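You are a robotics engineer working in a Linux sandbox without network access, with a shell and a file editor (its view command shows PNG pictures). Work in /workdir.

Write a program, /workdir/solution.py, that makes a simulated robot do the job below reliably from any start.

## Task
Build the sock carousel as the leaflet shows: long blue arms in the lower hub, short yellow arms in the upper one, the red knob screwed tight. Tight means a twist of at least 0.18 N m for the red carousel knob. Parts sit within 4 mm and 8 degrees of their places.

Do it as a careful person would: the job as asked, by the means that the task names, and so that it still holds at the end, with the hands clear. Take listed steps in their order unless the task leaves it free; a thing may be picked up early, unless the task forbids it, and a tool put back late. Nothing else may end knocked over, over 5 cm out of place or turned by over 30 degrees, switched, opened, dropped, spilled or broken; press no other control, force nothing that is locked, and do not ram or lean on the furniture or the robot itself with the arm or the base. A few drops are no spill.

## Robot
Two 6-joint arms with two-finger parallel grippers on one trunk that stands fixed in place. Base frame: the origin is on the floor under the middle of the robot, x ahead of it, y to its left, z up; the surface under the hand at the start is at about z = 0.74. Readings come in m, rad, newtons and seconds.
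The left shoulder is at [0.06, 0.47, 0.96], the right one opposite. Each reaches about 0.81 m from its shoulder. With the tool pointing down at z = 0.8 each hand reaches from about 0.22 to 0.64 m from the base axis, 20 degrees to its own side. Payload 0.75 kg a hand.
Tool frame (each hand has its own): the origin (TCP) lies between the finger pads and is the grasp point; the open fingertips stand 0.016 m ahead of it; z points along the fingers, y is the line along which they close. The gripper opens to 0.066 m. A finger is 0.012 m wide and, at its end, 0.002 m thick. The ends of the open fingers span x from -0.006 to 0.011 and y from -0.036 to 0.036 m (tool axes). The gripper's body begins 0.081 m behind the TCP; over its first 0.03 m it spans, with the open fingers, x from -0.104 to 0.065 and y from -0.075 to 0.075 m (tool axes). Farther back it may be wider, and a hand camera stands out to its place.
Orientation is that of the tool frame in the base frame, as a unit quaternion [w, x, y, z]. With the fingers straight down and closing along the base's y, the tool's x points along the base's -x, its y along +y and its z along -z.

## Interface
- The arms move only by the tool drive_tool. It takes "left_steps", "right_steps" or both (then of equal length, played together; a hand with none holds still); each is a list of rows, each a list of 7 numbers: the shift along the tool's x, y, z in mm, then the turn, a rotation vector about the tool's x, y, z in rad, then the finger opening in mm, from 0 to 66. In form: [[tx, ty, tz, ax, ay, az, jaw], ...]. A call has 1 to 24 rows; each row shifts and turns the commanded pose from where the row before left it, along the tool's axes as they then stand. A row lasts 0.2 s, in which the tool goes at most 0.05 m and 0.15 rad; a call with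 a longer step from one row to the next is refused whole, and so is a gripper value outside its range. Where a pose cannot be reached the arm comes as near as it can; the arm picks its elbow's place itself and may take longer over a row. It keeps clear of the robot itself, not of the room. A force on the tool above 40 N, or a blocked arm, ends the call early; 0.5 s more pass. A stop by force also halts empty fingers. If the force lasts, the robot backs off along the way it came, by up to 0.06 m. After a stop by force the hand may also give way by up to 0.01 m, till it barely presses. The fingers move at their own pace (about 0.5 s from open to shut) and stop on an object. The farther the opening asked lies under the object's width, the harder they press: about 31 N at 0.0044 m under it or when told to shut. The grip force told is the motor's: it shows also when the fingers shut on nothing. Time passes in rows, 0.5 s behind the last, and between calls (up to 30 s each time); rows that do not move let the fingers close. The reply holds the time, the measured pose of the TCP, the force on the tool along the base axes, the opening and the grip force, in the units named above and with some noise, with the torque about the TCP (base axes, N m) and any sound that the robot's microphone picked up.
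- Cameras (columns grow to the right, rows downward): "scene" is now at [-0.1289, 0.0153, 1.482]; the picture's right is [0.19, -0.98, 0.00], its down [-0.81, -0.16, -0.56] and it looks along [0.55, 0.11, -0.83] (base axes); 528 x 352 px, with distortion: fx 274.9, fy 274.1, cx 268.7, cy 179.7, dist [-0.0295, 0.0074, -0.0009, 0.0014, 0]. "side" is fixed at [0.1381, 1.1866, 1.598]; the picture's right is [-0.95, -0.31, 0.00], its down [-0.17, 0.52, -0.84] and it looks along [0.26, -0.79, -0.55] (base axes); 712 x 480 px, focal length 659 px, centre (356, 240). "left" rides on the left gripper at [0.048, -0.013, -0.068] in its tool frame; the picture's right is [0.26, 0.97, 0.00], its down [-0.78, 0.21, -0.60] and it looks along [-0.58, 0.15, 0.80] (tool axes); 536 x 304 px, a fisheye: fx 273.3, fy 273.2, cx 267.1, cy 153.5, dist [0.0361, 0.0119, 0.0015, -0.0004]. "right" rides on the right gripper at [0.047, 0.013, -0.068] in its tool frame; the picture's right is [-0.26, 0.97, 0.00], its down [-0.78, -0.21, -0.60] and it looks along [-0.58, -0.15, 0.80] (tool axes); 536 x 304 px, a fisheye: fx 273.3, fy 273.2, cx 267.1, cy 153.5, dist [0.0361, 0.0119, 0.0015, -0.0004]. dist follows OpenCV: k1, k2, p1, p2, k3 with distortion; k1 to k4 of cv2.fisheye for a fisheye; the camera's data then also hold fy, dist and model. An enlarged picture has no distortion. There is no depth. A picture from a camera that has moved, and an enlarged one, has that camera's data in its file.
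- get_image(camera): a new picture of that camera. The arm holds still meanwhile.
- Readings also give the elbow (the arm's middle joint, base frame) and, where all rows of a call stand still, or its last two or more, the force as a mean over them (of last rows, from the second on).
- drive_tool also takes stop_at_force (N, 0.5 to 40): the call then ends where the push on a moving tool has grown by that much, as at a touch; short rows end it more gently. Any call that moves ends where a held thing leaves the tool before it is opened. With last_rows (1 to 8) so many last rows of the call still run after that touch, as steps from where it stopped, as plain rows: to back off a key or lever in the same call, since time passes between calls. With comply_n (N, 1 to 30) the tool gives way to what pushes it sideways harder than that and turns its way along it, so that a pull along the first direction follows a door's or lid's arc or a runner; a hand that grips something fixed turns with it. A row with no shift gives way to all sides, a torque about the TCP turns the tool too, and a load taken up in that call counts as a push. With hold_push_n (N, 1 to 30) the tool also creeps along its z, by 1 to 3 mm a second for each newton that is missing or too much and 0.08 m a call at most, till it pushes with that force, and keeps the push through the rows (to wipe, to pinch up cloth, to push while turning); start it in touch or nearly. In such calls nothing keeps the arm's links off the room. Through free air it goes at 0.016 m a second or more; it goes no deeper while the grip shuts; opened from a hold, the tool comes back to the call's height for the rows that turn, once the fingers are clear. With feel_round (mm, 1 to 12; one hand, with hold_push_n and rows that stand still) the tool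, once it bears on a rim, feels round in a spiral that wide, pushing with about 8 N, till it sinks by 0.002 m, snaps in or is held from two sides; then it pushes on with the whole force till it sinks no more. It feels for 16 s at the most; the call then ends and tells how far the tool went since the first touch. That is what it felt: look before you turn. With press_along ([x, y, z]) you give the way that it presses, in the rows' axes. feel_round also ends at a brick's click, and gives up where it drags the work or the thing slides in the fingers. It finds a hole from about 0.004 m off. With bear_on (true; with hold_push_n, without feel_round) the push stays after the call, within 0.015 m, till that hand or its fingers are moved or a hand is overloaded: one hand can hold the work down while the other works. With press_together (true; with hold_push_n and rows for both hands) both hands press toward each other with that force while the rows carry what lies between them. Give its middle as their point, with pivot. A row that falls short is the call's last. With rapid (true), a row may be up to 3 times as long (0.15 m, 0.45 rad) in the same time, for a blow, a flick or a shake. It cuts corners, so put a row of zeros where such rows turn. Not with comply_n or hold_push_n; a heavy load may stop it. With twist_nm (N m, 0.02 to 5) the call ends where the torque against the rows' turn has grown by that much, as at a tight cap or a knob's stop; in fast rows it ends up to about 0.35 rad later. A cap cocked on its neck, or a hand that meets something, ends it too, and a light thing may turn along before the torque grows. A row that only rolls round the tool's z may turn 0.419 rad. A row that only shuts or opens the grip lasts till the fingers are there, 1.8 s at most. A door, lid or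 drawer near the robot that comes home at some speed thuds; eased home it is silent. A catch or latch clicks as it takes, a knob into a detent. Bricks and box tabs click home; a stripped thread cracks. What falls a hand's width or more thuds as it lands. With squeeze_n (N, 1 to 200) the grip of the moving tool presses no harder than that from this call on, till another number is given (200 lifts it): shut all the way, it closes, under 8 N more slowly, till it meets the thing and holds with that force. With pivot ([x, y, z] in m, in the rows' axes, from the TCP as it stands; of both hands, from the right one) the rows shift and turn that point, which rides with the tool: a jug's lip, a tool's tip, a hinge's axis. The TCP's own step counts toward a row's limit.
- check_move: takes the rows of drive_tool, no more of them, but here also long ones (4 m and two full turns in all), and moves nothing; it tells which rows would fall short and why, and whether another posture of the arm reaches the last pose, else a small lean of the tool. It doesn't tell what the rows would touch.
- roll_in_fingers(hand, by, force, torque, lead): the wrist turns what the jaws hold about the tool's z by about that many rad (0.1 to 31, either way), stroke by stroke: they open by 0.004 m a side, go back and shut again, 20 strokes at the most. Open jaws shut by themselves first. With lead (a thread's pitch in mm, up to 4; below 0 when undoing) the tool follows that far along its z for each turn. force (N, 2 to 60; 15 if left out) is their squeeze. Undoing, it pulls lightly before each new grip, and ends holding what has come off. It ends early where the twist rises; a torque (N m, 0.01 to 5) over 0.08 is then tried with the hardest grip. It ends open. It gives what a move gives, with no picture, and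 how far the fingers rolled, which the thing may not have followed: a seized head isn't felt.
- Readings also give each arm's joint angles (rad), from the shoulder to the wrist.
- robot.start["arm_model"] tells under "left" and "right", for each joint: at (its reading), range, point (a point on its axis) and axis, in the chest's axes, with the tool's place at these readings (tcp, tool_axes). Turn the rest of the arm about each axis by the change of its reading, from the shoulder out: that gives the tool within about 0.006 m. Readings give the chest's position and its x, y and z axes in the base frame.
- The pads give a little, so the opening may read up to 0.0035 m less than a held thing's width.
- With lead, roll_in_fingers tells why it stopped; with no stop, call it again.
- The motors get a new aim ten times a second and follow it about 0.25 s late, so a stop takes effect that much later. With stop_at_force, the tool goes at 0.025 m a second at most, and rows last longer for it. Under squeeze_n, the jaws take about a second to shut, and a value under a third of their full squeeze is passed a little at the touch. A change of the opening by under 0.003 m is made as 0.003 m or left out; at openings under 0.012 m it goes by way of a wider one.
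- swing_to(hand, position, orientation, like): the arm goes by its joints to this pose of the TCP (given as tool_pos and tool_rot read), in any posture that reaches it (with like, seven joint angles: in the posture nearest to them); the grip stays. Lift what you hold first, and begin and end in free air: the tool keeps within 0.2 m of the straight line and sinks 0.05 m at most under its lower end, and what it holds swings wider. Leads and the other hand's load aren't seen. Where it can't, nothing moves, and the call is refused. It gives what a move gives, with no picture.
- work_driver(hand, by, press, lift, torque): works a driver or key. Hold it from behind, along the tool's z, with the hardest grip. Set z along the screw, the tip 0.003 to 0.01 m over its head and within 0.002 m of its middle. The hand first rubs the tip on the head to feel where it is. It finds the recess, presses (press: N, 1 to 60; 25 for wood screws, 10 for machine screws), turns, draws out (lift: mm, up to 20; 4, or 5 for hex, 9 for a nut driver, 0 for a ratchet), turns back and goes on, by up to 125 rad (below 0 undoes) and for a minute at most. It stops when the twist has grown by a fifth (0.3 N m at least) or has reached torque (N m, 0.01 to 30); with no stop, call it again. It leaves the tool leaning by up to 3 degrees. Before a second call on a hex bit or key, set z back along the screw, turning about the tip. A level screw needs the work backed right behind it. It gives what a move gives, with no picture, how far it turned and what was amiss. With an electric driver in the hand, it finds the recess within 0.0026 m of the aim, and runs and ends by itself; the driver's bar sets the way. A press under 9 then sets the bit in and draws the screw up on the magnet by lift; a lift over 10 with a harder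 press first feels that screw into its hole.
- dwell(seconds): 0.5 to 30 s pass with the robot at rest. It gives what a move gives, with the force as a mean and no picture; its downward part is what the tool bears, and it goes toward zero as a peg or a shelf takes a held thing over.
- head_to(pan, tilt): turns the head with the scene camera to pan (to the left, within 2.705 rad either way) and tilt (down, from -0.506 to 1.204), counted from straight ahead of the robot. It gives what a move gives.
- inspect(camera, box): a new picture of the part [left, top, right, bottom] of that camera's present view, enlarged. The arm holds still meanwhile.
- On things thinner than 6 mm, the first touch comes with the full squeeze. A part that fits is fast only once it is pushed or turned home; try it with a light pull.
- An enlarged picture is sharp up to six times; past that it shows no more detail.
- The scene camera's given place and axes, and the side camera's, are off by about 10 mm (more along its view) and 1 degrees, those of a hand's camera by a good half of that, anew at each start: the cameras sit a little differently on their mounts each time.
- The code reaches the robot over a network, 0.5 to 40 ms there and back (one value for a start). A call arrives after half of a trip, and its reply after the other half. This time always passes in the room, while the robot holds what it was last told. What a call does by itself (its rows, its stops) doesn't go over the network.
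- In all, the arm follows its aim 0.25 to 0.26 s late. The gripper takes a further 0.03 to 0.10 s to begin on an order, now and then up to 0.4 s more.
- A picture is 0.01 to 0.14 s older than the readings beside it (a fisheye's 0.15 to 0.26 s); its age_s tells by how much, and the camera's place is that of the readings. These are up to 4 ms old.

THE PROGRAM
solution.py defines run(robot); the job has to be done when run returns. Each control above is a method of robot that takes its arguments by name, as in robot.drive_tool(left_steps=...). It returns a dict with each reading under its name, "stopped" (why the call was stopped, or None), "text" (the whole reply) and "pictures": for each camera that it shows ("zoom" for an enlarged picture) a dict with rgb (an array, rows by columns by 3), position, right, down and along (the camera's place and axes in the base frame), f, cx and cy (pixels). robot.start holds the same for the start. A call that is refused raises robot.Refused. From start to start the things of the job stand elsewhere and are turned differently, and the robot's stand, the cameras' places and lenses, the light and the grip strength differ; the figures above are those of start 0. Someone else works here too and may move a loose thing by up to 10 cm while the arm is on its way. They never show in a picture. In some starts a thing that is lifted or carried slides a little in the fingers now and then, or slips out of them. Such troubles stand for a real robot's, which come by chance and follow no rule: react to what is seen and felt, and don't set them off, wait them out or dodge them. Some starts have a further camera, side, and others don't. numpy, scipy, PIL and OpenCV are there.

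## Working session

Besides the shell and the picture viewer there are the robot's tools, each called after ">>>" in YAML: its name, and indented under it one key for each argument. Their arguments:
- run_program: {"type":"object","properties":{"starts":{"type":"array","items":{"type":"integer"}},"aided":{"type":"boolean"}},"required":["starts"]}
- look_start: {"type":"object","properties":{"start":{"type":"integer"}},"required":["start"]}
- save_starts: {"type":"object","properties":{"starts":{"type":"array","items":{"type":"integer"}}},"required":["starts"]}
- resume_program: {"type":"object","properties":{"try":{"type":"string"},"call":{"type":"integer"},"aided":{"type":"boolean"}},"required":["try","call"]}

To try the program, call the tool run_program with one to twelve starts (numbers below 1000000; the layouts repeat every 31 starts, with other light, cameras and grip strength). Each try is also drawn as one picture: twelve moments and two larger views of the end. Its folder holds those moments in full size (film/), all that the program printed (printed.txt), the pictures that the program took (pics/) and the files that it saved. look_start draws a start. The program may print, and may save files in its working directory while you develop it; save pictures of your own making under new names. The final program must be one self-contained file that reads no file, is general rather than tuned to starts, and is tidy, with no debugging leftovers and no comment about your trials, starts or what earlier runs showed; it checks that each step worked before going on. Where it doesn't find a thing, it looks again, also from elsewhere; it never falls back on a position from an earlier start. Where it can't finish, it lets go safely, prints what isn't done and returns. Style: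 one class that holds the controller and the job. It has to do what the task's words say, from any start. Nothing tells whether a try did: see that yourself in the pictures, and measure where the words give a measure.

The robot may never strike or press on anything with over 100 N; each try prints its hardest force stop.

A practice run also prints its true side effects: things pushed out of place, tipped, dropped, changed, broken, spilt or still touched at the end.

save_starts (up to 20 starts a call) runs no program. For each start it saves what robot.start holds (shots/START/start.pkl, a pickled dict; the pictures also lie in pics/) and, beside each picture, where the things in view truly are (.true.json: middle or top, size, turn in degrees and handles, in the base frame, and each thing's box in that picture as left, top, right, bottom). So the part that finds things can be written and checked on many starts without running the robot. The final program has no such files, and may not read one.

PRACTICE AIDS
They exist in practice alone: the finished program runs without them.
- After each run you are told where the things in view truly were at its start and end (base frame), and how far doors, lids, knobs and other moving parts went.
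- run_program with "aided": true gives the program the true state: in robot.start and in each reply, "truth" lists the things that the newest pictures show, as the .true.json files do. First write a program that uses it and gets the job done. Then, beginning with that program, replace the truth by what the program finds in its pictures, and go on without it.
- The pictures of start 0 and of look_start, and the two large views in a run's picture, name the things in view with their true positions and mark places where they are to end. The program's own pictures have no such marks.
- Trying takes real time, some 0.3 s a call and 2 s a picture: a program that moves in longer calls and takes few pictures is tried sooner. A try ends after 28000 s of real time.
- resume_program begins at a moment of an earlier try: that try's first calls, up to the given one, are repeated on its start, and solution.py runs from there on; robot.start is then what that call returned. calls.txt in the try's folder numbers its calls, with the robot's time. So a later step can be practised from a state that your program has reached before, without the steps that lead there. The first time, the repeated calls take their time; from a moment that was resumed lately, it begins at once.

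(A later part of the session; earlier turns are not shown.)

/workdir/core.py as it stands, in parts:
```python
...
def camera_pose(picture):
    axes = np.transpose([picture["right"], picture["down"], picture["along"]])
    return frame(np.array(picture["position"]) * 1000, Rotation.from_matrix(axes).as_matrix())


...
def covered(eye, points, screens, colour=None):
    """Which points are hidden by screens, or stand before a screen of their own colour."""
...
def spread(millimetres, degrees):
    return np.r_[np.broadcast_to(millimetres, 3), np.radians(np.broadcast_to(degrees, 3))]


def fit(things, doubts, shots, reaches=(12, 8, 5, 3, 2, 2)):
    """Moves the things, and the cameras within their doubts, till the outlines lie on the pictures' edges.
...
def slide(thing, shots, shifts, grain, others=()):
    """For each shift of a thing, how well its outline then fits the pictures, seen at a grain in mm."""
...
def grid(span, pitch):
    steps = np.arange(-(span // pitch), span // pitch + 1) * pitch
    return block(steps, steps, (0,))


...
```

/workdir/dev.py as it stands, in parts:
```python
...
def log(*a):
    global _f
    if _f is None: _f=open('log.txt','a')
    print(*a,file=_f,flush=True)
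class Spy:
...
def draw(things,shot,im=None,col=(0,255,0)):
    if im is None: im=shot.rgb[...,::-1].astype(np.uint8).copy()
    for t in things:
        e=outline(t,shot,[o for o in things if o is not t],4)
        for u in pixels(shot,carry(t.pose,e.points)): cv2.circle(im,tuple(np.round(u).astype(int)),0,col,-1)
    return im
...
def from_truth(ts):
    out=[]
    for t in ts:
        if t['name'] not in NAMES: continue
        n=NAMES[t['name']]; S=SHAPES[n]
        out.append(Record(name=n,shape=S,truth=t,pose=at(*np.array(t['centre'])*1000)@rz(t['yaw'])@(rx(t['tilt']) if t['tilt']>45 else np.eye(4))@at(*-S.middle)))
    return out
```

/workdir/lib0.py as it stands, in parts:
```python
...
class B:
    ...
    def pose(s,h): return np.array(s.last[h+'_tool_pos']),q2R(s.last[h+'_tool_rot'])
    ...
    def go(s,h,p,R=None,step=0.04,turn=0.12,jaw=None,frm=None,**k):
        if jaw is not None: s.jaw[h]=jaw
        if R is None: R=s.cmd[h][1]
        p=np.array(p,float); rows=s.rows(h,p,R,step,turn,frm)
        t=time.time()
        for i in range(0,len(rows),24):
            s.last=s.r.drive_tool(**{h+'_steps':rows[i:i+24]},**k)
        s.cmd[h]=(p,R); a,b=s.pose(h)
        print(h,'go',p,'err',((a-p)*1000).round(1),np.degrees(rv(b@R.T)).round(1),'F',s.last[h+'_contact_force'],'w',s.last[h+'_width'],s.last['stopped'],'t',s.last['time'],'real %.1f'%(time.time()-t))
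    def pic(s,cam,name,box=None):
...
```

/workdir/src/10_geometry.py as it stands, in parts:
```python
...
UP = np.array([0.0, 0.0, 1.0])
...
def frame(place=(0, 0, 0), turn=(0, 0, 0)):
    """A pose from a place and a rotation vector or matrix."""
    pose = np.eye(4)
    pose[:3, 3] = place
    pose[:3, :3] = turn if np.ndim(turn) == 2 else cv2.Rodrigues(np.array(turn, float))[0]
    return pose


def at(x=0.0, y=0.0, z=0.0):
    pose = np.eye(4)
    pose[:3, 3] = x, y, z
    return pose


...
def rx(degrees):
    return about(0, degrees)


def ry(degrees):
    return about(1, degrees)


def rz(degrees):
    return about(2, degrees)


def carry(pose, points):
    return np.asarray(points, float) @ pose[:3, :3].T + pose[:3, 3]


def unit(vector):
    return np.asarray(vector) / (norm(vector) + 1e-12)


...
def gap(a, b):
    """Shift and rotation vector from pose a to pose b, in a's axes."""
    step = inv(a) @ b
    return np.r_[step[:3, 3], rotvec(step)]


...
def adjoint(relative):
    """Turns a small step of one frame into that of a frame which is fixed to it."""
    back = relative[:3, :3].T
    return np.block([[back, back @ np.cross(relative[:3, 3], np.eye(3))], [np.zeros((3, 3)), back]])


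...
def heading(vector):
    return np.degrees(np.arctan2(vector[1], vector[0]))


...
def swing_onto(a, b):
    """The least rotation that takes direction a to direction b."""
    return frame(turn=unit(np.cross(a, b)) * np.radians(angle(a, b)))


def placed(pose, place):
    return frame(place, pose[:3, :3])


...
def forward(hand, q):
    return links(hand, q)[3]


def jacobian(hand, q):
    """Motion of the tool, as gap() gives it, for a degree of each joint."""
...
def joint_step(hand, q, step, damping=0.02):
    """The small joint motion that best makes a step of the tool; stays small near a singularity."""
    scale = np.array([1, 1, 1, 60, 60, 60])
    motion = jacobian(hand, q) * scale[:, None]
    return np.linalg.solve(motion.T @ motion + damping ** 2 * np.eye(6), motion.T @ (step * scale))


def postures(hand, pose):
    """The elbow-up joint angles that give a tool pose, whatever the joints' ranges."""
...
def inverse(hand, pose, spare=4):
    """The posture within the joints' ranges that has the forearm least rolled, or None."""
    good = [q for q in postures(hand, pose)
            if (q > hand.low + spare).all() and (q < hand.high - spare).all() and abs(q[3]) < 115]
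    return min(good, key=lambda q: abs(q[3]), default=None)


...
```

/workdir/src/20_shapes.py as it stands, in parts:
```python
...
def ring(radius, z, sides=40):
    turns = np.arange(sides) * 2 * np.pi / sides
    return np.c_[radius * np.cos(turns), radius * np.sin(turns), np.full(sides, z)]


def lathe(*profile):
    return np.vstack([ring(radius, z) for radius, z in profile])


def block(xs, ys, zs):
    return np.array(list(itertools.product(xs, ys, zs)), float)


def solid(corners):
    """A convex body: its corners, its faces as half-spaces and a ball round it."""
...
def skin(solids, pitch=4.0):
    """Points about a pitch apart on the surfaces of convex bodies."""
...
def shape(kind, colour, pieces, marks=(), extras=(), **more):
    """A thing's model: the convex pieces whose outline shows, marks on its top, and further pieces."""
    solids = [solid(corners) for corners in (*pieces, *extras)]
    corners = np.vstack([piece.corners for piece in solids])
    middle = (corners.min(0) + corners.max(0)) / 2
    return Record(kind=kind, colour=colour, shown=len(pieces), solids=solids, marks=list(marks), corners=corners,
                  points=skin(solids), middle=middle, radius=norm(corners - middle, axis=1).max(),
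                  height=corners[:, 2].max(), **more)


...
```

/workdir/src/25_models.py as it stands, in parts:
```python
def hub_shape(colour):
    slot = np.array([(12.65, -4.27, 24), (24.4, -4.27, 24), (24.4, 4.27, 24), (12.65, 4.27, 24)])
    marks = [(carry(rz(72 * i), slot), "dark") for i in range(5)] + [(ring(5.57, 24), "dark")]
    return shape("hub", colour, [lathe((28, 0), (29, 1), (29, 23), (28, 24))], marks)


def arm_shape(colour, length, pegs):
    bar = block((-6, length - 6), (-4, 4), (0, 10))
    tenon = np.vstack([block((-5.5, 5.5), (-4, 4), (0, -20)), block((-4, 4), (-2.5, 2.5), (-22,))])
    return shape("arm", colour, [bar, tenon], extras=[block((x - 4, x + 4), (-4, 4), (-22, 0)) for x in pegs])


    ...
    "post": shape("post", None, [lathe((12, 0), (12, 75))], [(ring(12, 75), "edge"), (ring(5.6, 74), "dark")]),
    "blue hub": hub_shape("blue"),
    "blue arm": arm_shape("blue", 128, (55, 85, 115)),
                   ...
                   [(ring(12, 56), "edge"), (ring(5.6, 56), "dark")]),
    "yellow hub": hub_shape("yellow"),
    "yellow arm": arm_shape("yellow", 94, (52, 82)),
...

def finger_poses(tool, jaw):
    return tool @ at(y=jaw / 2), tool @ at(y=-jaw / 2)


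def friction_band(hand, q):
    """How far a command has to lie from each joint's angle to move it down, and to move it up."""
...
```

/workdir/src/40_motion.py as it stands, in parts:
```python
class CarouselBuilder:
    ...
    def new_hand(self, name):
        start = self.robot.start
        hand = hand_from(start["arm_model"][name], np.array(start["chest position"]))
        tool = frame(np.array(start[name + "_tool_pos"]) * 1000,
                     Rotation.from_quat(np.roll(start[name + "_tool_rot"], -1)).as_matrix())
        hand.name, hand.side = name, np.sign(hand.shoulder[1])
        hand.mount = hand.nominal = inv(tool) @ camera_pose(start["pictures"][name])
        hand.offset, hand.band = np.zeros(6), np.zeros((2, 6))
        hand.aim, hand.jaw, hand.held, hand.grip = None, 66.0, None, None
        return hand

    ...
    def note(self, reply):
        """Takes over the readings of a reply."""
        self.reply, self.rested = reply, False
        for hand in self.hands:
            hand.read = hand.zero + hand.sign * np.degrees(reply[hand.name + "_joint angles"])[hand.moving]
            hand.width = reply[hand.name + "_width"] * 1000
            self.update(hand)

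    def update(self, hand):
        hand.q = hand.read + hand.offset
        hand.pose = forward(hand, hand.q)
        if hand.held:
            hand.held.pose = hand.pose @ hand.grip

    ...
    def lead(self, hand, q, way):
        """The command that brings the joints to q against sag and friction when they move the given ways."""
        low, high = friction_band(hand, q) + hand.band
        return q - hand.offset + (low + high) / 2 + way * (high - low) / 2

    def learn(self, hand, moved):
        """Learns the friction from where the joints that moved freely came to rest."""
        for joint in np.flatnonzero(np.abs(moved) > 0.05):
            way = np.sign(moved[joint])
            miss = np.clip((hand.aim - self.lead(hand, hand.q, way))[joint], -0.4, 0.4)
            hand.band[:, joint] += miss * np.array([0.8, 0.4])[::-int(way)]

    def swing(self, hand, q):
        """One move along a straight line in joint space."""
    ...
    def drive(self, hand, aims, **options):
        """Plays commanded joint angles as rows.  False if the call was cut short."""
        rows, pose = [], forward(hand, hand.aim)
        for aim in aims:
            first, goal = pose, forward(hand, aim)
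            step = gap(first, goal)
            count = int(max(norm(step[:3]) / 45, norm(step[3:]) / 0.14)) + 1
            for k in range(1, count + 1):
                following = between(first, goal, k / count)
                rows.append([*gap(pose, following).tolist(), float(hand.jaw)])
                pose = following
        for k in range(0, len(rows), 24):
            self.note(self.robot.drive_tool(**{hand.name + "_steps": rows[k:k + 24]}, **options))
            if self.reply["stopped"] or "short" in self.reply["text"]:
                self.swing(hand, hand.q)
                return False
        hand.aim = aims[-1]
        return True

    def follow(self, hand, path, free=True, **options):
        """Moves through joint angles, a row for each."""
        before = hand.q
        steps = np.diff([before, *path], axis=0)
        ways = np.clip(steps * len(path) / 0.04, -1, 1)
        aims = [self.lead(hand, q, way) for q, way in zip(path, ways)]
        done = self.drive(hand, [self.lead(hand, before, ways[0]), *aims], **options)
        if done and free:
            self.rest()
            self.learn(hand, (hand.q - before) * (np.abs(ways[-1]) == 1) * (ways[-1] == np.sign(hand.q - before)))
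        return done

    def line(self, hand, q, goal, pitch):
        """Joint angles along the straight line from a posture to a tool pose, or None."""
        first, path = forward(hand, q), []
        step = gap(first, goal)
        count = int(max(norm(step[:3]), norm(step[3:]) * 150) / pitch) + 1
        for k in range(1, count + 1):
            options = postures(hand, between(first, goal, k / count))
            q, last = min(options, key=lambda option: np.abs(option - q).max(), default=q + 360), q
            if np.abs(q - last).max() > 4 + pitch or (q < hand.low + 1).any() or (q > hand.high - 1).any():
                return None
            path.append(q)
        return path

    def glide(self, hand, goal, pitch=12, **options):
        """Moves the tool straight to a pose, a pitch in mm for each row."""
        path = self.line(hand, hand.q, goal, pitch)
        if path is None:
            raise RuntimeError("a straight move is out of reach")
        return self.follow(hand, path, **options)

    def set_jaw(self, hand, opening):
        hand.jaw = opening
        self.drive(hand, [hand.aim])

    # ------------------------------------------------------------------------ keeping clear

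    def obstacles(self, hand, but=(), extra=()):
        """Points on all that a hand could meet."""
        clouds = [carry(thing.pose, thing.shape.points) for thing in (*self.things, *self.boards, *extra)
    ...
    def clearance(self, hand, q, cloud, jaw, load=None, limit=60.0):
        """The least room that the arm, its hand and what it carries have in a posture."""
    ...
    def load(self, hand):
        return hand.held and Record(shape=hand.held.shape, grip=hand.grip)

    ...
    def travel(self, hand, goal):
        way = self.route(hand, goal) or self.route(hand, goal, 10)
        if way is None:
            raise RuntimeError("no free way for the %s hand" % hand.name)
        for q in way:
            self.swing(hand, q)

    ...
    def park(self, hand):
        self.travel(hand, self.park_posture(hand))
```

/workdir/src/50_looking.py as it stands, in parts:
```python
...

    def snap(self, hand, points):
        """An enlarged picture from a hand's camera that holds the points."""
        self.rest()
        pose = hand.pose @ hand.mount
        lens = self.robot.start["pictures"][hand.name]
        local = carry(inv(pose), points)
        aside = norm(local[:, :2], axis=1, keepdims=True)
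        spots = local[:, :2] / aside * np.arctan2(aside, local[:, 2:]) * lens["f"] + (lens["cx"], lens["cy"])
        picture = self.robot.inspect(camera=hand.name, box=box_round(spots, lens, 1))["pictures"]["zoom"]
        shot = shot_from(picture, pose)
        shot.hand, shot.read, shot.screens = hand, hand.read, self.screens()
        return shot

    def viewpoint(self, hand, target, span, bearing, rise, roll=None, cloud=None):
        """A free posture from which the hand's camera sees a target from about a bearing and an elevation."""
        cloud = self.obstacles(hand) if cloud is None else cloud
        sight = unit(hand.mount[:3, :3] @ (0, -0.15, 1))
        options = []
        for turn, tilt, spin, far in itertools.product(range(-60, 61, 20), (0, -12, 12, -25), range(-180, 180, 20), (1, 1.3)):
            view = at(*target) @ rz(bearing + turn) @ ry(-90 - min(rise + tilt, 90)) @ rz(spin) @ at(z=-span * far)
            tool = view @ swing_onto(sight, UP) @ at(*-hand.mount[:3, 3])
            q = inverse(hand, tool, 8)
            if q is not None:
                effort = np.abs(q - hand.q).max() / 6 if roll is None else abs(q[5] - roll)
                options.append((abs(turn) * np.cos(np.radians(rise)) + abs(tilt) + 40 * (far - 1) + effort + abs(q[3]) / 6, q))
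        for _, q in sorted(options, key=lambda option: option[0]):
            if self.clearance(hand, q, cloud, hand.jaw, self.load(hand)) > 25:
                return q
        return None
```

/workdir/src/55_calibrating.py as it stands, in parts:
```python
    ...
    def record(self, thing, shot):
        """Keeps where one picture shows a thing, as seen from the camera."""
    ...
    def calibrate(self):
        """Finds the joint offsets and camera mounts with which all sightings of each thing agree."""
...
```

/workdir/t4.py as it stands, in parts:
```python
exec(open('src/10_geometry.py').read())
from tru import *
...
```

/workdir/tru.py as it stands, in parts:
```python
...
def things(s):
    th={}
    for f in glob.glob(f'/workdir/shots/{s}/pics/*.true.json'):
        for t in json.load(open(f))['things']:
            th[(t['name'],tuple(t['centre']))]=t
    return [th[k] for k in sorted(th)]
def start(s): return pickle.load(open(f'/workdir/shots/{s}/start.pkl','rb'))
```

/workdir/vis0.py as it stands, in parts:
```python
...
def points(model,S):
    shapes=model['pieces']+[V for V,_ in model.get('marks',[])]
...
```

View /workdir/v/a.png

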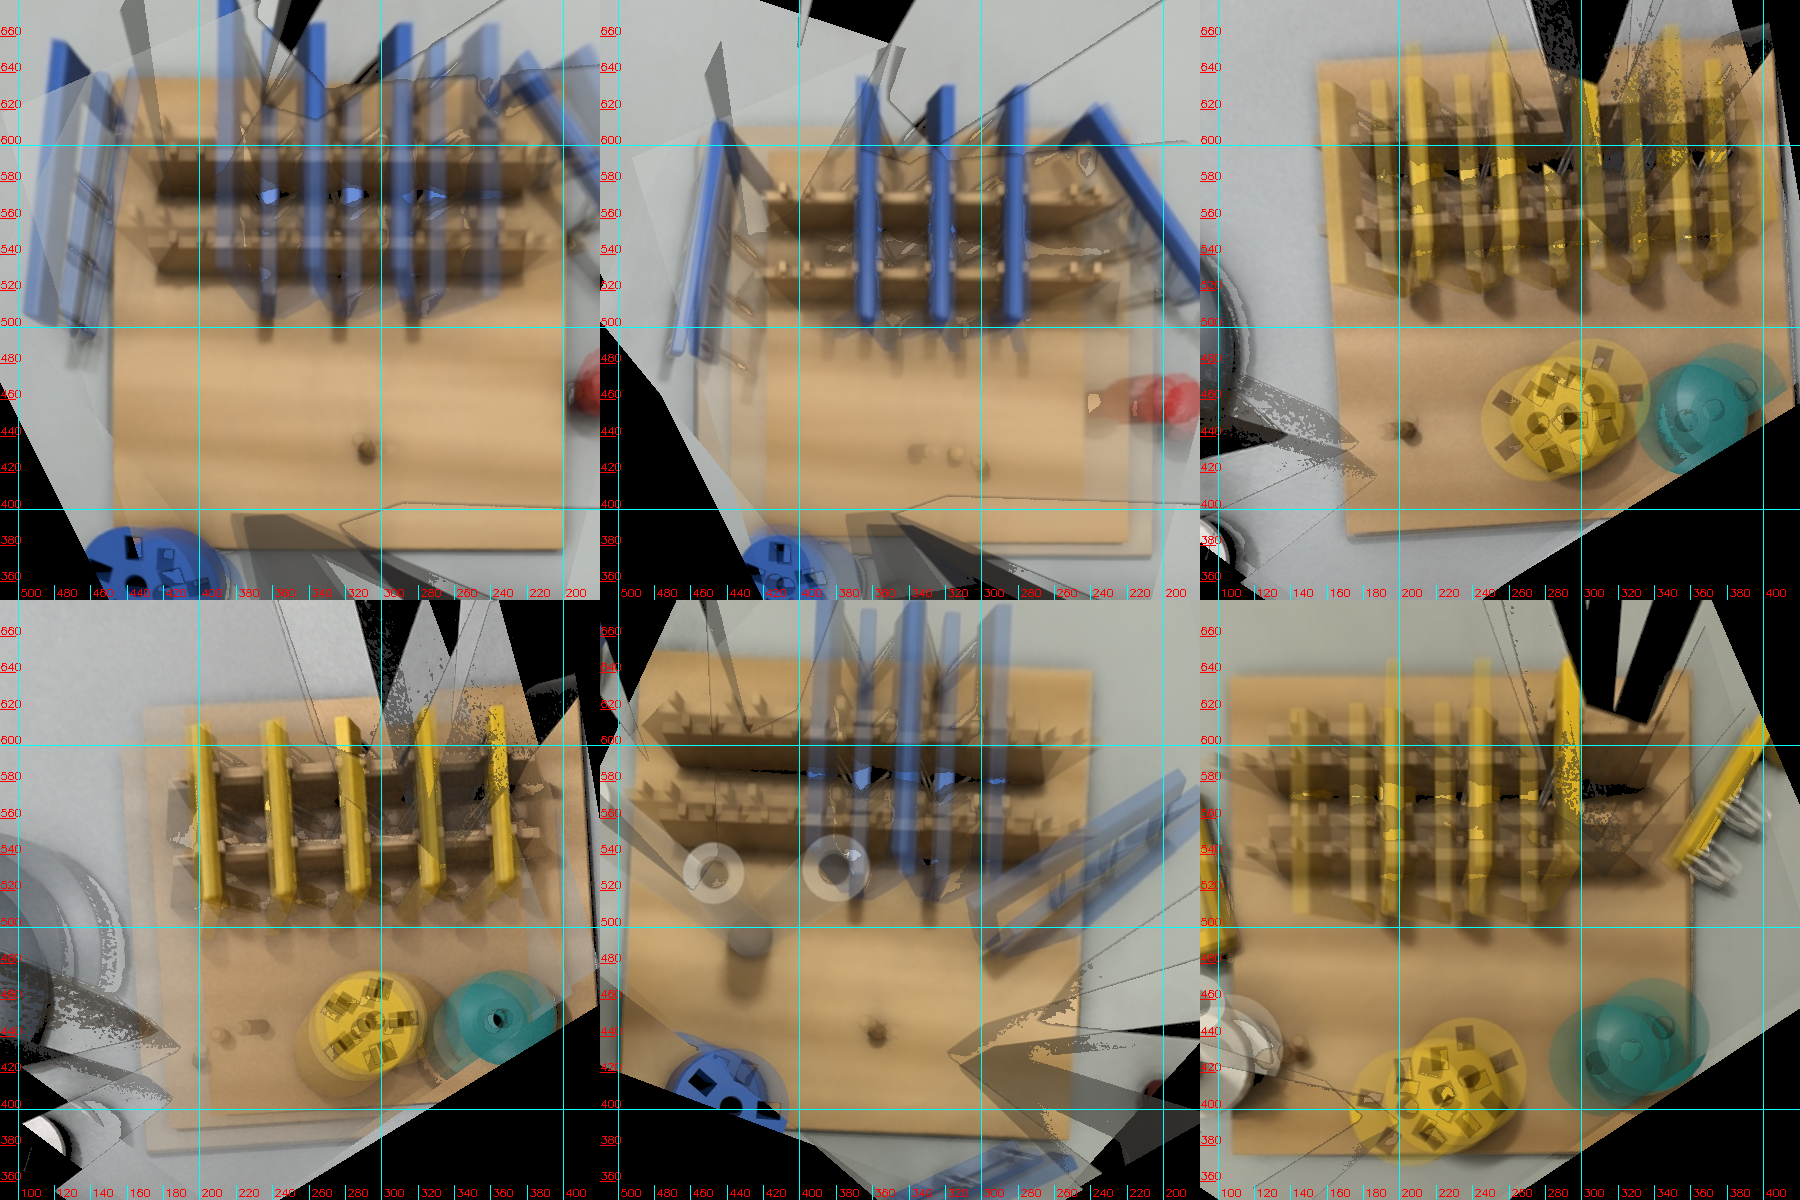

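```bash
cd /workdir; python3 - <<'E'
p='src/25_models.py'; s=open(p).read()
i=s.index('def arm_shape'); j=s.index('def finger_poses')
s=s[:i]+'''def arm_shape(colour, end, pegs):
    """The origin is the middle of the tenon's root, x runs out along the bar."""
    bar = np.vstack([block((-5.25, end), (-3.2, 3.2), (0.5, 9)), block((-4.75, end - 0.5), (-3.7, 3.7), (0.5, 9)),
                     block((-4.75, end - 0.5), (-3.2, 3.2), (0, 9.5))])
    tenon = np.vstack([block((-5.45, 5.45), (-3.8, 3.8), (0, -17.6)), block((-3.8, 3.8), (-2.2, 2.2), (-20.3,))])
    return shape("arm", colour, [bar, tenon], extras=[block((x - 4, x + 4), (-4, 4), (-23, 0)) for x in pegs], end=end)


def board_shape(dowels):
    """A board with its rack of two notched rails, and its dowels."""
    rails = [block((x - 3, x + 3), (-100, 100), (8, 35)) for x in (21, 63)]
    notches = [block((x - 3, x + 3), (y + side - 2, y + side + 2), (35, 42))
               for x in (21, 63) for y in range(-80, 81, 40) for side in (-7, 7)]
    dowels = [lathe((6, 8), (6, 24)) + (x, y, 0) for x, y in dowels]
    return shape("board", "wood", [block((-130, 130), (-125, 125), (0, 8))], extras=rails + notches + dowels,
                 half=np.array([130, 125]))


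SHAPES = {
    "foot": shape("foot", None, [lathe((75, 0), (75, 11), (14, 20)), lathe((4.95, 20), (4.95, 224.4)),
                                 lathe((3.9, 224.4), (3.9, 235.6)), lathe((3.1, 235.6), (3.1, 238))]),
    "post": shape("post", None, [lathe((12, 0), (12, 75))], [(ring(12, 75), "edge"), (ring(6.5, 75), "dark")]),
    "blue hub": hub_shape("blue"),
    "blue arm": arm_shape("blue", 121.7, (46, 80, 114)),
    "spool": shape("spool", None, [lathe((27, 10.7), (27, 13.5)), lathe((11.5, 13.5), (11.5, 56))],
                   [(ring(11.5, 56), "edge"), (ring(5.6, 56), "dark")], [lathe((11.5, 0), (11.5, 10.7))]),
    "yellow hub": hub_shape("yellow"),
    "yellow arm": arm_shape("yellow", 87.8, (46, 80)),
    "cover": shape("cover", "teal", [lathe((28, 10.7), (28, 18.8), (22.3, 23), (11, 26)), lathe((11.5, 0), (11.5, 10.7))],
                   [(ring(5.6, 26), "dark")]),
    "knob": shape("knob", "red", [lathe((9.4, 0), (9.4, 14)), lathe((14.5, 14), (14.5, 25.8), (9.7, 28))]),
    "left board": board_shape([(-75, -16)]),
    "right board": board_shape([(-74, 89)]),
}
HOLDS = {"foot": (10, (60, 90)), "post": (24, (60, 45)), "hub": (58, (14, 17)), "spool": (23, (42, 34)),
         "cover": (56, (15,)), "knob": (29, (20,))}

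FINGER = np.vstack([block((-4, 9), (0.5, 3), (16,)), block((-32, 32), (0.5, 26), (-60, -81))])
FINGERS = [solid(FINGER), solid(FINGER * (1, -1, 1))]
HAND_BODY = [solid(block((-35, 35), (-75, 75), (-81, -125))), solid(block((-35, 35), (-35, 35), (-125, -200))),
             solid(block((-104, -30), (-24, 24), (-81, -140))), solid(block((25, 65), (-28, 28), (-54, -90)))]
HAND_POINTS, FINGER_POINTS = skin(HAND_BODY, 10), skin(FINGERS[:1], 6)
FOREARM_POINTS = np.vstack([ring(45, z, 12) for z in range(0, 331, 15)])
FIXED_POINTS = np.array([(900.0, 0, 750)])
BODY_ROOM, WRIST_RADIUS = 4, 50
TABLE, STAND_FRONT, STAND_TOP, BOARD_TOP = 740.0, 215, 835.0, 8
SLOT_RADIUS, FOOT_TOP, ROD_TOP = 18.5, 20, 238


'''+s[j:]
s+='''

def grasps(model):
    """Ways to hold a thing: the tool's pose in the thing's frame, its lean, and the thing's width there."""
    found = []
    if model.kind != "arm":
        width, heights = HOLDS[model.kind]
        leans = (0,) if model.kind == "knob" else (0, 15, 25, 32, 40, 50, 62, 70, 80, 90, -15, -30, -65)
        for height, lean, bearing in itertools.product(heights, leans, range(0, 360, 15)):
            tool = at(z=height) @ rz(bearing) @ ry(180 - lean) @ at(-2, 0, -9 if model.kind == "knob" else -6)
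            found.append(Record(tool=tool, lean=lean, width=width, style=(height, lean), place=height))
        return found
    for x, lean, turn, depth in itertools.product((14, 22, 30, 38, 46, 54, 63, 72, 85, 100), range(-60, 61, 15), (0, 180), (11, 5)):
        if x < model.end - 8:
            tool = at(x, 0, 4.7) @ ry(180 + lean) @ rz(turn) @ at(-2, 0, -depth)
            found.append(Record(tool=tool, lean=lean, width=7.5, style="top", place=x))
    for x, lean, turn, side, shift in itertools.product((22, 29, 63, 97), (0, -15, 15, -30, 30), (0, 180), (90, -90), (0, -4, 4)):
        if x < model.end - 8:
            tool = at(x, 0, 4.7 + shift) @ rx(side) @ ry(180 + lean) @ rz(turn) @ at(-2, 0, -13.5 - abs(lean) / 12)
            found.append(Record(tool=tool, lean=lean, width=9.5, style="side", place=x))
    return found
'''
open(p,'w').write(s)

p='src/40_motion.py'; s=open(p).read()
s=s.replace('''            hand.read = hand.zero + hand.sign * np.degrees(reply[hand.name + "_joint angles"])[hand.moving]
''','''            joints = hand.zero + hand.sign * np.degrees(reply[hand.name + "_joint angles"])[hand.moving]
            hand.read = joints + joint_step(hand, joints, gap(forward(hand, joints), tool_reading(reply, hand.name)), 2)
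''')
s=s.replace('''        tool = frame(np.array(start[name + "_tool_pos"]) * 1000,
                     Rotation.from_quat(np.roll(start[name + "_tool_rot"], -1)).as_matrix())
''','').replace('inv(tool) @ camera_pose(start','inv(tool_reading(start, name)) @ camera_pose(start')
s=s.replace('hand.offset, hand.band = np.zeros(6), np.zeros((2, 6))','hand.offset, hand.band, hand.slack = np.zeros(6), np.zeros((2, 6)), np.zeros(6)')
s=s.replace("np.array([0.8, 0.4])[::-int(way)]","np.array([0.3, 0.15])[::-int(way)]")
s=s.replace("if self.reply[\"stopped\"] or \"short\" in self.reply[\"text\"]:","if self.reply[\"stopped\"] or \" short\" in self.reply[\"text\"]:")
i=s.index('    def follow'); j=s.index('    def line')
s=s[:i]+'''    def follow(self, hand, path, free=True, **options):
        """Moves through joint angles, a row for each."""
        before = hand.q
        ways = np.clip(np.diff([before, *path], axis=0) * len(path) / 0.2, -1, 1)
        aims = [self.lead(hand, q, way) for q, way in zip([before, *path], [ways[0], *ways])]
        done = self.drive(hand, aims, **options)
        hand.slack = ways[-1] * self.play(hand)
        if done and free:
            self.learn(hand, (hand.q - before) * (ways[-1] == np.sign(hand.q - before)))
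        return done

    def play(self, hand):
        """Half the width of the band in which each joint sticks."""
        low, high = friction_band(hand, hand.q) + hand.band
        return np.maximum(high - low, 0.1) / 2

    def shift(self, hand, vector, pitch=4.0, **options):
        """Shifts the command without turning it, which the arm follows more finely than a turn."""
        command = forward(hand, hand.aim)
        count = min(int(norm(vector) / pitch) + 1, 24)
        row = [*(command[:3, :3].T @ vector / count).tolist(), 0, 0, 0, float(hand.jaw)]
        before = hand.q
        self.note(self.robot.drive_tool(**{hand.name + "_steps": [row] * count}, **options))
        options = postures(hand, at(*vector) @ command)
        if self.reply["stopped"] or " short" in self.reply["text"] or not options:
            self.swing(hand, hand.q)
            raise RuntimeError("the %s hand was stopped" % hand.name)
        aim = min(options, key=lambda option: np.abs(option - hand.aim).max())
        moved, play = hand.q - before, self.play(hand)
        hand.slack = np.clip(hand.slack + aim - hand.aim - moved, -play, play)
        along = (np.abs(moved) > 0.08) & (moved * (aim - hand.aim) > 0)
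        hand.slack[along], hand.aim = (np.sign(moved) * play)[along], aim

    def creep(self, hand, point, target, pitch=4.0):
        """Shifts the command so that a point of the tool's frame gets to a target, taking up the joints' play."""
        motion, play = jacobian(hand, hand.q), self.play(hand)
        effect = hand.pose[:3, :3] @ (adjoint(at(*point)) @ motion)[:3]
        rates = np.transpose([joint_step(hand, hand.q, np.r_[axis, 0, 0, 0]) for axis in hand.pose[:3, :3]])
        vector = error = target - carry(hand.pose, point)
        for _ in range(80):
            taken = hand.slack + rates @ vector
            vector = vector + 0.4 * (error - effect @ (taken - np.clip(taken, -play, play)))
        self.shift(hand, vector, pitch)
        return target - carry(hand.pose, point)

'''+s[j:]
open(p,'w').write(s)
p='src/10_geometry.py'; s=open(p).read()
s+='''

def tool_reading(reply, name):
    return frame(np.array(reply[name + "_tool_pos"]) * 1000,
                 Rotation.from_quat(np.roll(reply[name + "_tool_rot"], -1)).as_matrix())
'''
open(p,'w').write(s)

p='src/50_looking.py'; s=open(p).read()
i=s.index('    def viewpoint')
s=s[:i]+'''    def viewpoint(self, hand, points, span, bearing, rise, roll=None, extra=(), screens=()):
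        """A free posture from which the hand's camera sees points from about a bearing and an elevation."""
        cloud, target = self.obstacles(hand, extra=extra), (points.min(0) + points.max(0)) / 2
        sight, options = unit(hand.mount[:3, :3] @ (0, -0.17, 1)), []
        held = swing_onto(sight, UP) @ at(*-hand.mount[:3, 3])
        for turn, tilt, far in itertools.product(range(-80, 81, 20), (0, -12, 12, -25), (1, 1.3)):
            view = at(*target) @ rz(bearing + turn) @ ry(-90 - min(rise + tilt, 90)) @ at(z=-span * far)
            for spin in range(-180, 180, 24):
                q = inverse(hand, view @ rz(spin) @ held, 8)
                if q is not None:
                    effort = np.abs(q - hand.q).max() / 6 if roll is None else abs(q[5] - roll)
                    options.append((abs(turn) * np.cos(np.radians(rise)) + abs(tilt) + 40 * (far - 1) + effort + abs(q[3]) / 6, q))
        best, least = None, np.inf
        for cost, q in sorted(options, key=lambda option: option[0]):
            if cost > least:
                break
            cost += 150 * self.hidden(hand, q, points, screens)
            if cost < least and self.clearance(hand, q, cloud, hand.jaw, self.load(hand)) > 25:
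                best, least = q, cost
        return best

    def hidden(self, hand, q, points, screens=()):
        """The share of points that a hand's camera would not see from a posture."""
        tool = forward(hand, q)
        camera = tool @ hand.mount
        fingers = [(pose, piece, None) for pose, piece in zip(finger_poses(tool, hand.jaw - 4), FINGERS)]
        local = carry(inv(camera), points)
        return (covered(camera[:3, 3], points, [*fingers, *screens]) | (np.abs(local[:, 1]) > 0.55 * local[:, 2])).mean()

    def look(self, hand, points, span, bearing, rise, margin=12, **options):
        """Takes a hand's camera to see points; gives its picture, or None where it cannot get to."""
        q = self.viewpoint(hand, points, span, bearing, rise, **options)
        if q is None:
            return None
        self.travel(hand, q)
        return self.snap(hand, points, margin)

    def locate(self, thing, shots, span, turns=(0,), doubt=(8, 6)):
        """Searches a thing within a span of where it is expected, and fits it to the pictures."""
        shifts = np.vstack([grid(span, 2.5) + (0, 0, z) for z in ((-5, 0, 5) if len(shots) > 1 else (0,))])
        middle, best = thing.shape.middle, (-np.inf, None)
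        for turn in turns:
            trial = Record(shape=thing.shape, pose=at(*carry(thing.pose, middle)) @ rz(turn) @ placed(thing.pose, 0) @ at(*-middle))
            scores = slide(trial, shots, shifts, 2.5)
            if scores.max() > best[0]:
                best = scores.max(), at(*shifts[scores.argmax()]) @ trial.pose
        thing.pose = best[1]
        fit([thing], [spread(*doubt)], [Record(**vars(shot)) for shot in shots], (20, 14, 10, 6, 4, 3, 2))
        return thing.match
'''
s=s.replace('def snap(self, hand, points):','def snap(self, hand, points, margin=12):').replace('''        local = carry(inv(pose), points)
        aside''','''        local = (carry(inv(pose), points)[:, None] + ring(margin, 0, 8)).reshape(-1, 3)
        aside''')
open(p,'w').write(s)
p='src/20_shapes.py'; s=open(p).read()
s=s.replace('''points=skin(solids), middle''','''points=skin(solids), key=skin(solids[:len(pieces)], 12), middle''')
open(p,'w').write(s)
E
cat >> src/55_calibrating.py <<'E'

    def calibrate_on(self, hand, hub):
        """Looks at a hub from all round, and calibrates the hand after each look."""
        home = heading(hand.shoulder - hub.pose[:3, 3])
        hub.place, turns = Record(pose=hub.pose, flat=False), range(0, 72, 9)
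        for turn, rise, roll in (0, 70, 0), (0, 80, -110), (50, 45, 0), (0, 35, 0), (-50, 45, 0), (0, 80, 110):
            shot = self.look(hand, carry(hub.pose, hub.shape.key), 130, home + turn, rise, 15 + 3 * len(turns), roll=roll)
            seen = Record(shape=hub.shape, pose=hub.pose, place=hub.place)
            if shot and self.locate(seen, [shot], 40, turns) > 0.7:
                if len(turns) > 1:
                    hub.place.pose, turns = seen.pose, (0,)
                self.record(seen, shot)
                self.calibrate()
                hub.pose = hub.place.pose
E
cat > src/70_handling.py <<'E'

    # ------------------------------------------------------------------------ handling

    def fine(self, hand, pose):
        """The posture for a tool pose if it is one in which the arm can be guided finely."""
        q = inverse(hand, pose, 6)
        return q if q is not None and abs(q[4]) > 14 and q[2] > 24 else None

    def sweep(self, hand, q, goal, cloud, jaw, load=None, pitch=10):
        """The least room along a straight move, and the posture at its end."""
        path = self.line(hand, q, goal, pitch)
        if path is None:
            return -np.inf, q
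        return min(self.clearance(hand, step, cloud, jaw, load, 8) for step in path), path[-1]

    def reach_for(self, hand, thing, grasp, cloud):
        """How to get to a grasp and lift the thing: the room there is, the opening and the pose before it."""
        tool = thing.pose @ grasp.tool
        q = inverse(hand, tool, 6)
        if q is None or self.line(hand, q, at(z=45) @ tool, 15) is None:
            return None
        own = carry(thing.pose, thing.shape.points)
        for jaw in sorted({min(66, grasp.width + spare) for spare in (20, 13)}, reverse=True):
            room = self.clearance(hand, q, cloud, jaw, None, 8)
            if room < 0.3 or self.clearance(hand, q, own, jaw, None, 8) < 0.5:
                continue
            for back in at(z=40) @ tool, tool @ at(z=-45), at(z=30) @ tool @ at(z=-25):
                way, above = self.sweep(hand, q, back, np.vstack([cloud, own]), jaw)
                if way > 0.5:
                    return Record(grasp=grasp, room=room, jaw=jaw, above=above, q=q)
        return None

    def approach(self, hand, tool, via):
        """Brings the empty hand from above a pose to it; gives how far it stays off."""
        tip = np.array([0.0, 0, 10])
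        back = unit(via - tool[:3, 3])
        self.glide(hand, at(*back * 22) @ tool)
        for rest in 17, 8, 0:
            miss = self.creep(hand, tip, carry(tool, tip) + back * rest)
            if norm(miss) > 1.5:
                miss = self.creep(hand, tip, carry(tool, tip) + back * (rest - 1))
            if norm(miss) > 5:
                break
        return norm(carry(tool, tip) - carry(hand.pose, tip))

    def take(self, hand, thing, plan, squeeze=200):
        """Closes the hand on a thing; True if it holds it."""
        tool = thing.pose @ plan.grasp.tool
        self.travel(hand, plan.above)
        hand.jaw = plan.jaw
        if self.approach(hand, tool, forward(hand, plan.above)[:3, 3]) < 4:
            self.set_jaw(hand, 0, squeeze)
            if abs(hand.width - plan.grasp.width + 1.5) < 3.5:
                hand.held, hand.grip = thing, gripped(inv(hand.pose) @ thing.pose, plan.grasp, thing.shape)
                self.update(hand)
                return True
            self.set_jaw(hand, plan.jaw)
        self.glide(hand, forward(hand, plan.above))
        return False

    def let_go(self, hand, jaw):
        thing, hand.held = hand.held, None
        self.set_jaw(hand, jaw)
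        return thing

    def withdraw(self, hand):
        """Takes the open hand away from a thing by the way that has most room."""
        cloud, tool = self.obstacles(hand), hand.pose
        level = unit(tool[:3, 2] * (1, 1, 0))
        goals = [tool @ at(z=-50), at(z=45) @ tool, at(z=25) @ tool @ at(z=-35), at(*(15 * UP - 50 * level)) @ tool,
                 tool @ at(z=-25)]
        rooms = [self.sweep(hand, hand.q, goal, cloud, hand.jaw)[0] - 0.1 * k for k, goal in enumerate(goals)]
        self.glide(hand, goals[int(np.argmax(rooms))])
E
cat >> src/25_models.py <<'E'


def gripped(relative, grasp, model):
    """A thing's pose in the tool's frame once the jaws have centred it and squared it up."""
    across = grasp.tool[:3, 1] if model.kind == "arm" else unit(relative[1, :3] * (1, 1, 0))
    middle = np.array([grasp.place, 0, 4.7]) if model.kind == "arm" else grasp.place * UP
    square = swing_onto(relative[:3, :3] @ across, np.array([0, 1, 0])) @ placed(relative, 0)
    return at(*carry(relative, middle) * (1, 0, 1)) @ square @ at(*-middle)
E
python3 - <<'E'
p='/workdir/src/40_motion.py'; s=open(p).read()
s=s.replace('''    def set_jaw(self, hand, opening):
        hand.jaw = opening
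        self.drive(hand, [hand.aim])
''','''    def set_jaw(self, hand, opening, squeeze=200):
        hand.jaw = opening
        self.note(self.robot.drive_tool(**{hand.name + "_steps": [[0, 0, 0, 0, 0, 0, float(opening)]] * 2},
                                        squeeze_n=squeeze))
''')
open(p,'w').write(s)
E
./build.sh; cat > exp.py <<'E'
"dev: truth-seeded start"
from dev import *
import tru
class Dev(CarouselBuilder):
    n=0
    def snap(self,*a,**k):
        s=super().snap(*a,**k); Dev.n+=1; s.n=Dev.n; return s
    def save(self,things,shots,tag):
        for s in shots: cv2.imwrite(f'{s.n:03d}_{tag}.jpg'.replace(' ',''),draw(things,s))
    def locate(self,thing,shots,*a,**k):
        p=thing.pose; m=super().locate(thing,shots,*a,**k); log('locate',thing.shape.kind,'%.2f'%m,thing.pose[:3,3],gap(p,thing.pose)*[1,1,1,57,57,57],'t',self.reply['time']); self.save([thing],shots,thing.shape.kind); return m
    def creep(self,hand,point,target,*a):
        e=target-carry(hand.pose,point); a0=forward(hand,hand.aim)[:3,3]; m=super().creep(hand,point,target,*a); log('  creep',e,'cmd',forward(hand,hand.aim)[:3,3]-a0,'->',m,'F',self.reply[hand.name+'_contact_force']); return m
    def glide(self,hand,goal,*a,**k):
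        r=super().glide(hand,goal,*a,**k); log('  glide',r,goal[:3,3],'miss',goal[:3,3]-hand.pose[:3,3],np.degrees(gap(hand.pose,goal)[3:]),'q',hand.q.round(0),'F',self.reply[hand.name+'_contact_force'],'w %.1f'%hand.width); return r
    def set_jaw(self,hand,*a):
        p=hand.pose; super().set_jaw(hand,*a); log('  jaw',a,'%.1f'%hand.width,self.reply[hand.name+'_grasp_force'],hand.pose[:3,3]-p[:3,3])
    def get(self,name): return next(t for t in self.things if t.name==name)
def begin(robot):
    S=int(os.getcwd().split('start')[-1].split('_')[0]); r=Spy(robot); b=Dev(r); b.things=from_truth(tru.things(S%31))
    for h in b.hands: b.swing(h,h.q)
    for h in b.hands: b.park(h)
    foot=b.get('foot'); foot.place=Record(pose=foot.pose,flat=True)
    for h,n in zip(b.hands,('blue hub','yellow hub')):
        b.calibrate_on(h,b.get(n)); home=heading(h.shoulder-foot.pose[:3,3]); K=foot.shape.key
        for pts,span,turn,rise in((K[K[:,2]<60],230,0,50),(K[K[:,2]>150],150,0,30)):
            s=b.look(h,carry(foot.pose,pts),span,home+turn,rise,20); b.locate(foot,[s],20,doubt=(8,.5)); b.record(foot,s)
        b.calibrate(); foot.pose=foot.place.pose; b.park(h)
    for n in('blue hub','yellow hub'): b.get(n).pose=b.get(n).place.pose
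    log('cal',[(h.offset,gap(h.nominal,h.mount)[:3]) for h in b.hands],np.array([s.miss for s in b.sightings]))
    for t in b.things:
        if hasattr(t,'place'): log(t.name,carry(t.pose,t.shape.middle)-np.array(t.truth['centre'])*1000)
    return b
E
cat > solution.py <<'E'
import sys; sys.path.insert(0,'/workdir')
from exp import *
def run(robot):
    b=begin(robot); foot=b.get('foot'); h=b.left; cloud=b.obstacles(h,[foot]); goal=np.array([400,70,740.]); d=(goal-foot.pose[:3,3])*(1,1,0); plans=[]
    for g in grasps(foot.shape):
        q=b.fine(h,foot.pose@g.tool); q2=b.fine(h,at(*d)@foot.pose@g.tool)
        if q is not None and q2 is not None: plans.append((abs(q[3])+abs(q2[3])+abs(g.lean-65)+g.place/3,g))
    for c,g in sorted(plans,key=lambda p:p[0]):
        plan=b.reach_for(h,foot,g,cloud)
        if plan and plan.room>5: break
    log(g.style,plan.q,plan.room,plan.jaw)
    ok=b.take(h,foot,plan); log('take',ok)
    P=h.pose; b.rest(); log('rest F',b.reply['left_contact_force'])
    for k in range(5): b.creep(h,np.zeros(3),P[:3,3]+(0,0,6))
    s=b.look(b.right,carry(foot.pose,foot.shape.key[foot.shape.key[:,2]<30]),260,-120,25); b.locate(Record(shape=foot.shape,pose=foot.pose),[s],10)
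    for k in(.25,.5,.75,1): 
        for i in range(2): b.creep(h,np.zeros(3),P[:3,3]+d*k+(0,0,3))
    b.glide(h,at(*d)@P,free=False); b.let_go(h,30); b.withdraw(h); b.park(h); b.park(b.right)
E
```

```text
(no output)
```

>>> run_program:
  starts: [2]

```text
start 2: the program crashed; ended at 97 s after 85 calls; force stops 1, the hardest at 40 N; side effects: sa foot is still touched; picture: runs/012_start2/film.png
truly, at the start (base frame, m): carousel foot middle [0.487, -0.034, 0.859], turned 88.0 degrees; blue hub middle [0.361, 0.418, 0.757], turned 67.0 degrees; long blue peg arm middle [0.554, 0.457, 0.759], turned 170.0 degrees; long blue peg arm middle [0.568, 0.365, 0.768], turned 0.0 degrees; long blue peg arm middle [0.568, 0.325, 0.768], turned 0.0 degrees; long blue peg arm middle [0.568, 0.285, 0.768], turned 0.0 degrees; long blue peg arm middle [0.572, 0.205, 0.763], turned -139.0 degrees; yellow hub middle [0.445, -0.292, 0.76], turned -87.0 degrees; short yellow peg arm middle [0.556, -0.206, 0.768], turned 3.0 degrees; short yellow peg arm middle [0.559, -0.246, 0.768], turned 3.0 degrees; short yellow peg arm middle [0.561, -0.286, 0.768], turned 3.0 degrees; short yellow peg arm middle [0.563, -0.326, 0.768], turned 3.0 degrees; short yellow peg arm middle [0.565, -0.366, 0.768], turned 3.0 degrees; white carousel post middle [0.336, 0.315, 0.777], turned 128.0 degrees; white flanged spool middle [0.352, -0.161, 0.768], turned -35.0 degrees; teal hub cover middle [0.446, -0.365, 0.761], turned 86.0 degrees
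truly, at the end (base frame, m): carousel foot middle [0.404, 0.072, 0.859], turned 97.0 degrees; blue hub middle [0.361, 0.418, 0.757], turned 67.0 degrees; long blue peg arm middle [0.554, 0.457, 0.759], turned 170.0 degrees; long blue peg arm middle [0.568, 0.365, 0.768], turned 0.0 degrees; long blue peg arm middle [0.568, 0.325, 0.768], turned 0.0 degrees; long blue peg arm middle [0.568, 0.285, 0.768], turned 0.0 degrees; long blue peg arm middle [0.572, 0.205, 0.763], turned -139.0 degrees; yellow hub middle [0.445, -0.292, 0.76], turned -87.0 degrees; short yellow peg arm middle [0.556, -0.206, 0.768], turned 3.0 degrees; short yellow peg arm middle [0.559, -0.246, 0.768], turned 3.0 degrees; short yellow peg arm middle [0.561, -0.286, 0.768], turned 3.0 degrees; short yellow peg arm middle [0.563, -0.326, 0.768], turned 3.0 degrees; short yellow peg arm middle [0.565, -0.366, 0.768], turned 3.0 degrees; white carousel post middle [0.336, 0.315, 0.777], turned 128.0 degrees; white flanged spool middle [0.352, -0.161, 0.768], turned -35.0 degrees; teal hub cover middle [0.446, -0.365, 0.761], turned 86.0 degrees
Traceback (most recent call last):
  File "solution.py", line 17, in run
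    for i in range(2): b.creep(h,np.zeros(3),P[:3,3]+d*k+(0,0,3))
                       ~~~~~~~^^^^^^^^^^^^^^^^^^^^^^^^^^^^^^^^^^^
  File "/workdir/exp.py", line 13, in creep
    e=target-carry(hand.pose,point); a0=forward(hand,hand.aim)[:3,3]; m=super().creep(hand,point,target,*a); log('  creep',e,'cmd',forward(hand,hand.aim)[:3,3]-a0,'->',m,'F',self.reply[hand.name+'_contact_force']); return m
                                                                        ~~~~~~~~~~~~~^^^^^^^^^^^^^^^^^^^^^^
  File "/workdir/core.py", line 674, in creep
    self.shift(hand, vector, pitch)
    ~~~~~~~~~~^^^^^^^^^^^^^^^^^^^^^
  File "/workdir/core.py", line 658, in shift
    raise RuntimeError("the %s hand was stopped" % hand.name)
RuntimeError: the left hand was stopped
```

```bash
cd /workdir; cat runs/012_start2/log.txt | cut -c1-220
```

```text
locate hub 0.97 [353.49 416.57 752.44] [-4.25  6.35  7.44 -7.47 -3.77 -1.72] t 8.0
locate hub 0.99 [370.1  415.29 755.41] [  5.91 -15.8    0.47  -1.88  -0.89   0.01] t 11.3
locate hub 0.99 [366.16 410.85 753.78] [-7.82 -6.34 -0.53 -1.39  0.92 -0.4 ] t 15.6
locate hub 0.96 [359.12 416.63 743.12] [-0.22  0.54 -0.31 -0.44 -0.36 -0.04] t 18.5
locate hub 0.96 [361.79 415.79 743.84] [-0.52 -0.16  0.09 -0.37 -0.08  0.03] t 22.8
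locate hub 0.96 [361.91 416.23 744.65] [ 0.12 -0.09  0.08  0.02  0.2  -0.09] t 27.5
locate foot 0.86 [483.76 -34.99 739.62] [-1.1   3.2  -0.38 -0.   -0.07 -0.02] t 30.6
locate foot 0.89 [484.39 -35.3  739.18] [-0.29 -0.64 -0.44  0.06 -0.01 -0.  ] t 33.4
locate hub 0.98 [ 449.5  -290.19  736.28] [ -1.57   4.59 -11.72  -1.77   0.3   -0.88] t 38.3
locate hub 1.00 [ 446.88 -297.43  732.9 ] [ 7.16 -2.79 -3.36  1.67 -0.36 -1.08] t 41.7
locate hub 0.93 [ 457.63 -289.29  737.42] [-0.95  5.32  2.67 -0.07 -0.14 -0.  ] t 45.0
locate hub 0.92 [ 450.51 -292.21  749.1 ] [-0.16 -0.1   0.03  0.03  0.06 -0.04] t 47.1
locate hub 0.99 [ 449.51 -292.79  747.86] [-0.07 -0.21 -0.35  0.38 -0.08  0.11] t 50.0
locate hub 1.00 [ 448.32 -293.22  749.21] [-0.37 -0.47  0.25 -0.75  0.44  0.01] t 54.0
locate foot 0.79 [486.28 -38.11 746.64] [-2.89 -2.23  6.39 -1.09 -1.19 -0.01] t 58.3
locate foot 0.86 [493.75 -31.26 745.08] [ 7.08 -7.18 -1.85  0.03  0.03 -0.  ] t 60.4
cal [(array([-0.27, -0.06,  0.11, -0.66,  0.14, -0.61]), array([ 0.63,  3.67, 10.86])), (array([ 0.47,  0.26,  0.23, -0.41, -1.46, -1.28]), array([ -1.71,  -0.87, -15.24]))] [ 2.72  0.77  0.92  0.78  1.02  0.89  0.78  1.
blue hub [-1.22 -3.3  -0.15]
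foot [-5.17 -3.21  0.5 ]
yellow hub [ 1.26  0.91 -1.97]
(60, 70) [-51.5   62.68  76.62  -8.14 -29.46   5.67] 8 30
  glide True [478.47 -33.53 826.43] miss [ 0.23 -0.3  -3.68] [0.08 0.18 0.  ] q [-52.  59.  78.  -9. -27.   7.] F [-5.5, 7.1, 4.7] w 30.0
  creep [ 0.21 -0.3  -8.71] cmd [-1.37 -1.67 -8.9 ] -> [-0.63 -0.23  0.84] F [-6.1, 6.6, 4.7]
  creep [-0.63 -0.23 -8.16] cmd [-0.71 -0.3  -8.15] -> [-0.08  0.66 -0.07] F [-5.1, 7.5, 4.5]
  creep [-0.08  0.66 -8.07] cmd [ 2.    2.34 -8.03] -> [ 0.44  0.65 -1.48] F [-5.7, 6.4, 4.3]
  creep [ 0.44  0.65 -2.48] cmd [ 0.44  0.65 -2.48] -> [ 0.2  -0.53  1.02] F [-5.3, 5.8, 6.3]
  jaw (0, 200) 9.7 27.6 [ 0.12 -0.24 -0.11]
take True
rest F [-9.2, 9.8, 6.2]
  creep [0. 0. 6.] cmd [ 1.47 -1.29 24.53] -> [ 0.32 -0.45  5.58] F [7.2, -9.5, -8.2]
  creep [ 0.32 -0.45  5.58] cmd [-1.95 -2.11  5.36] -> [ 0.48 -1.05  5.5 ] F [10.9, -13.7, -11.9]
  creep [ 0.48 -1.05  5.5 ] cmd [ 2.48 -3.56  9.6 ] -> [ 0.94 -1.52  5.29] F [3.5, -1.0, -11.7]
  creep [ 0.94 -1.52  5.29] cmd [ 0.94 -1.52  5.29] -> [ 0.63 -1.14  5.41] F [-6.0, 8.9, -6.4]
  creep [ 0.63 -1.14  5.41] cmd [ 0.63 -1.14  5.41] -> [ 0.79 -1.27  5.2 ] F [-0.7, 1.7, -12.9]
locate foot 0.73 [484.76 -33.45 737.18] [-1.28 -7.24 -3.53 -4.18  1.36  0.15] t 83.9
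  creep [-19.66  25.53   2.1 ] cmd [-19.23  29.51  -0.78] -> [-0.98  2.45  2.04] F [13.2, -17.3, -18.6]
  creep [-0.98  2.45  2.04] cmd [-0.98  2.45  2.04] -> [ 1.02 -0.12  2.04] F [13.3, -17.8, -18.3]
  creep [-19.44  26.67   2.04] cmd [-19.44  26.67   2.04] -> [-1.05 -0.75  1.73] F [14.0, -17.6, -22.2]
  creep [-1.05 -0.75  1.73] cmd [-2.78 -1.97  1.39] -> [-0.75 -1.27  1.72] F [12.7, -13.9, -22.5]
  creep [-21.21  25.51   1.72] cmd [-21.5  25.    2.1] -> [ 0.32 -0.99  1.31] F [14.1, -16.6, -27.8]
  creep [ 0.32 -0.99  1.31] cmd [ 2.3  -3.1   3.07] -> [ 0.5  -1.27  1.31] F [6.7, -6.1, -27.4]
  creep [-19.96  25.51   1.31] cmd [-19.89  29.37  -0.46] -> [0.85 0.57 1.46] F [13.9, -18.5, -33.9]
STOP drive_tool stopped in row 1 (left hand): the force on the tool passed its limit at 40 N (the readings are from after the stop); the commanded pose is now the measured one
TEXT 84 drive_tool stops so far: 1, the hardest at 40 N | stopped in row 1 (left hand): the force on the tool passed its limit at 40 N (the readings are from after the stop); the commanded pose is now the measured one
TEXT 85 swing_to stops so far: 1, the hardest at 40 N
```

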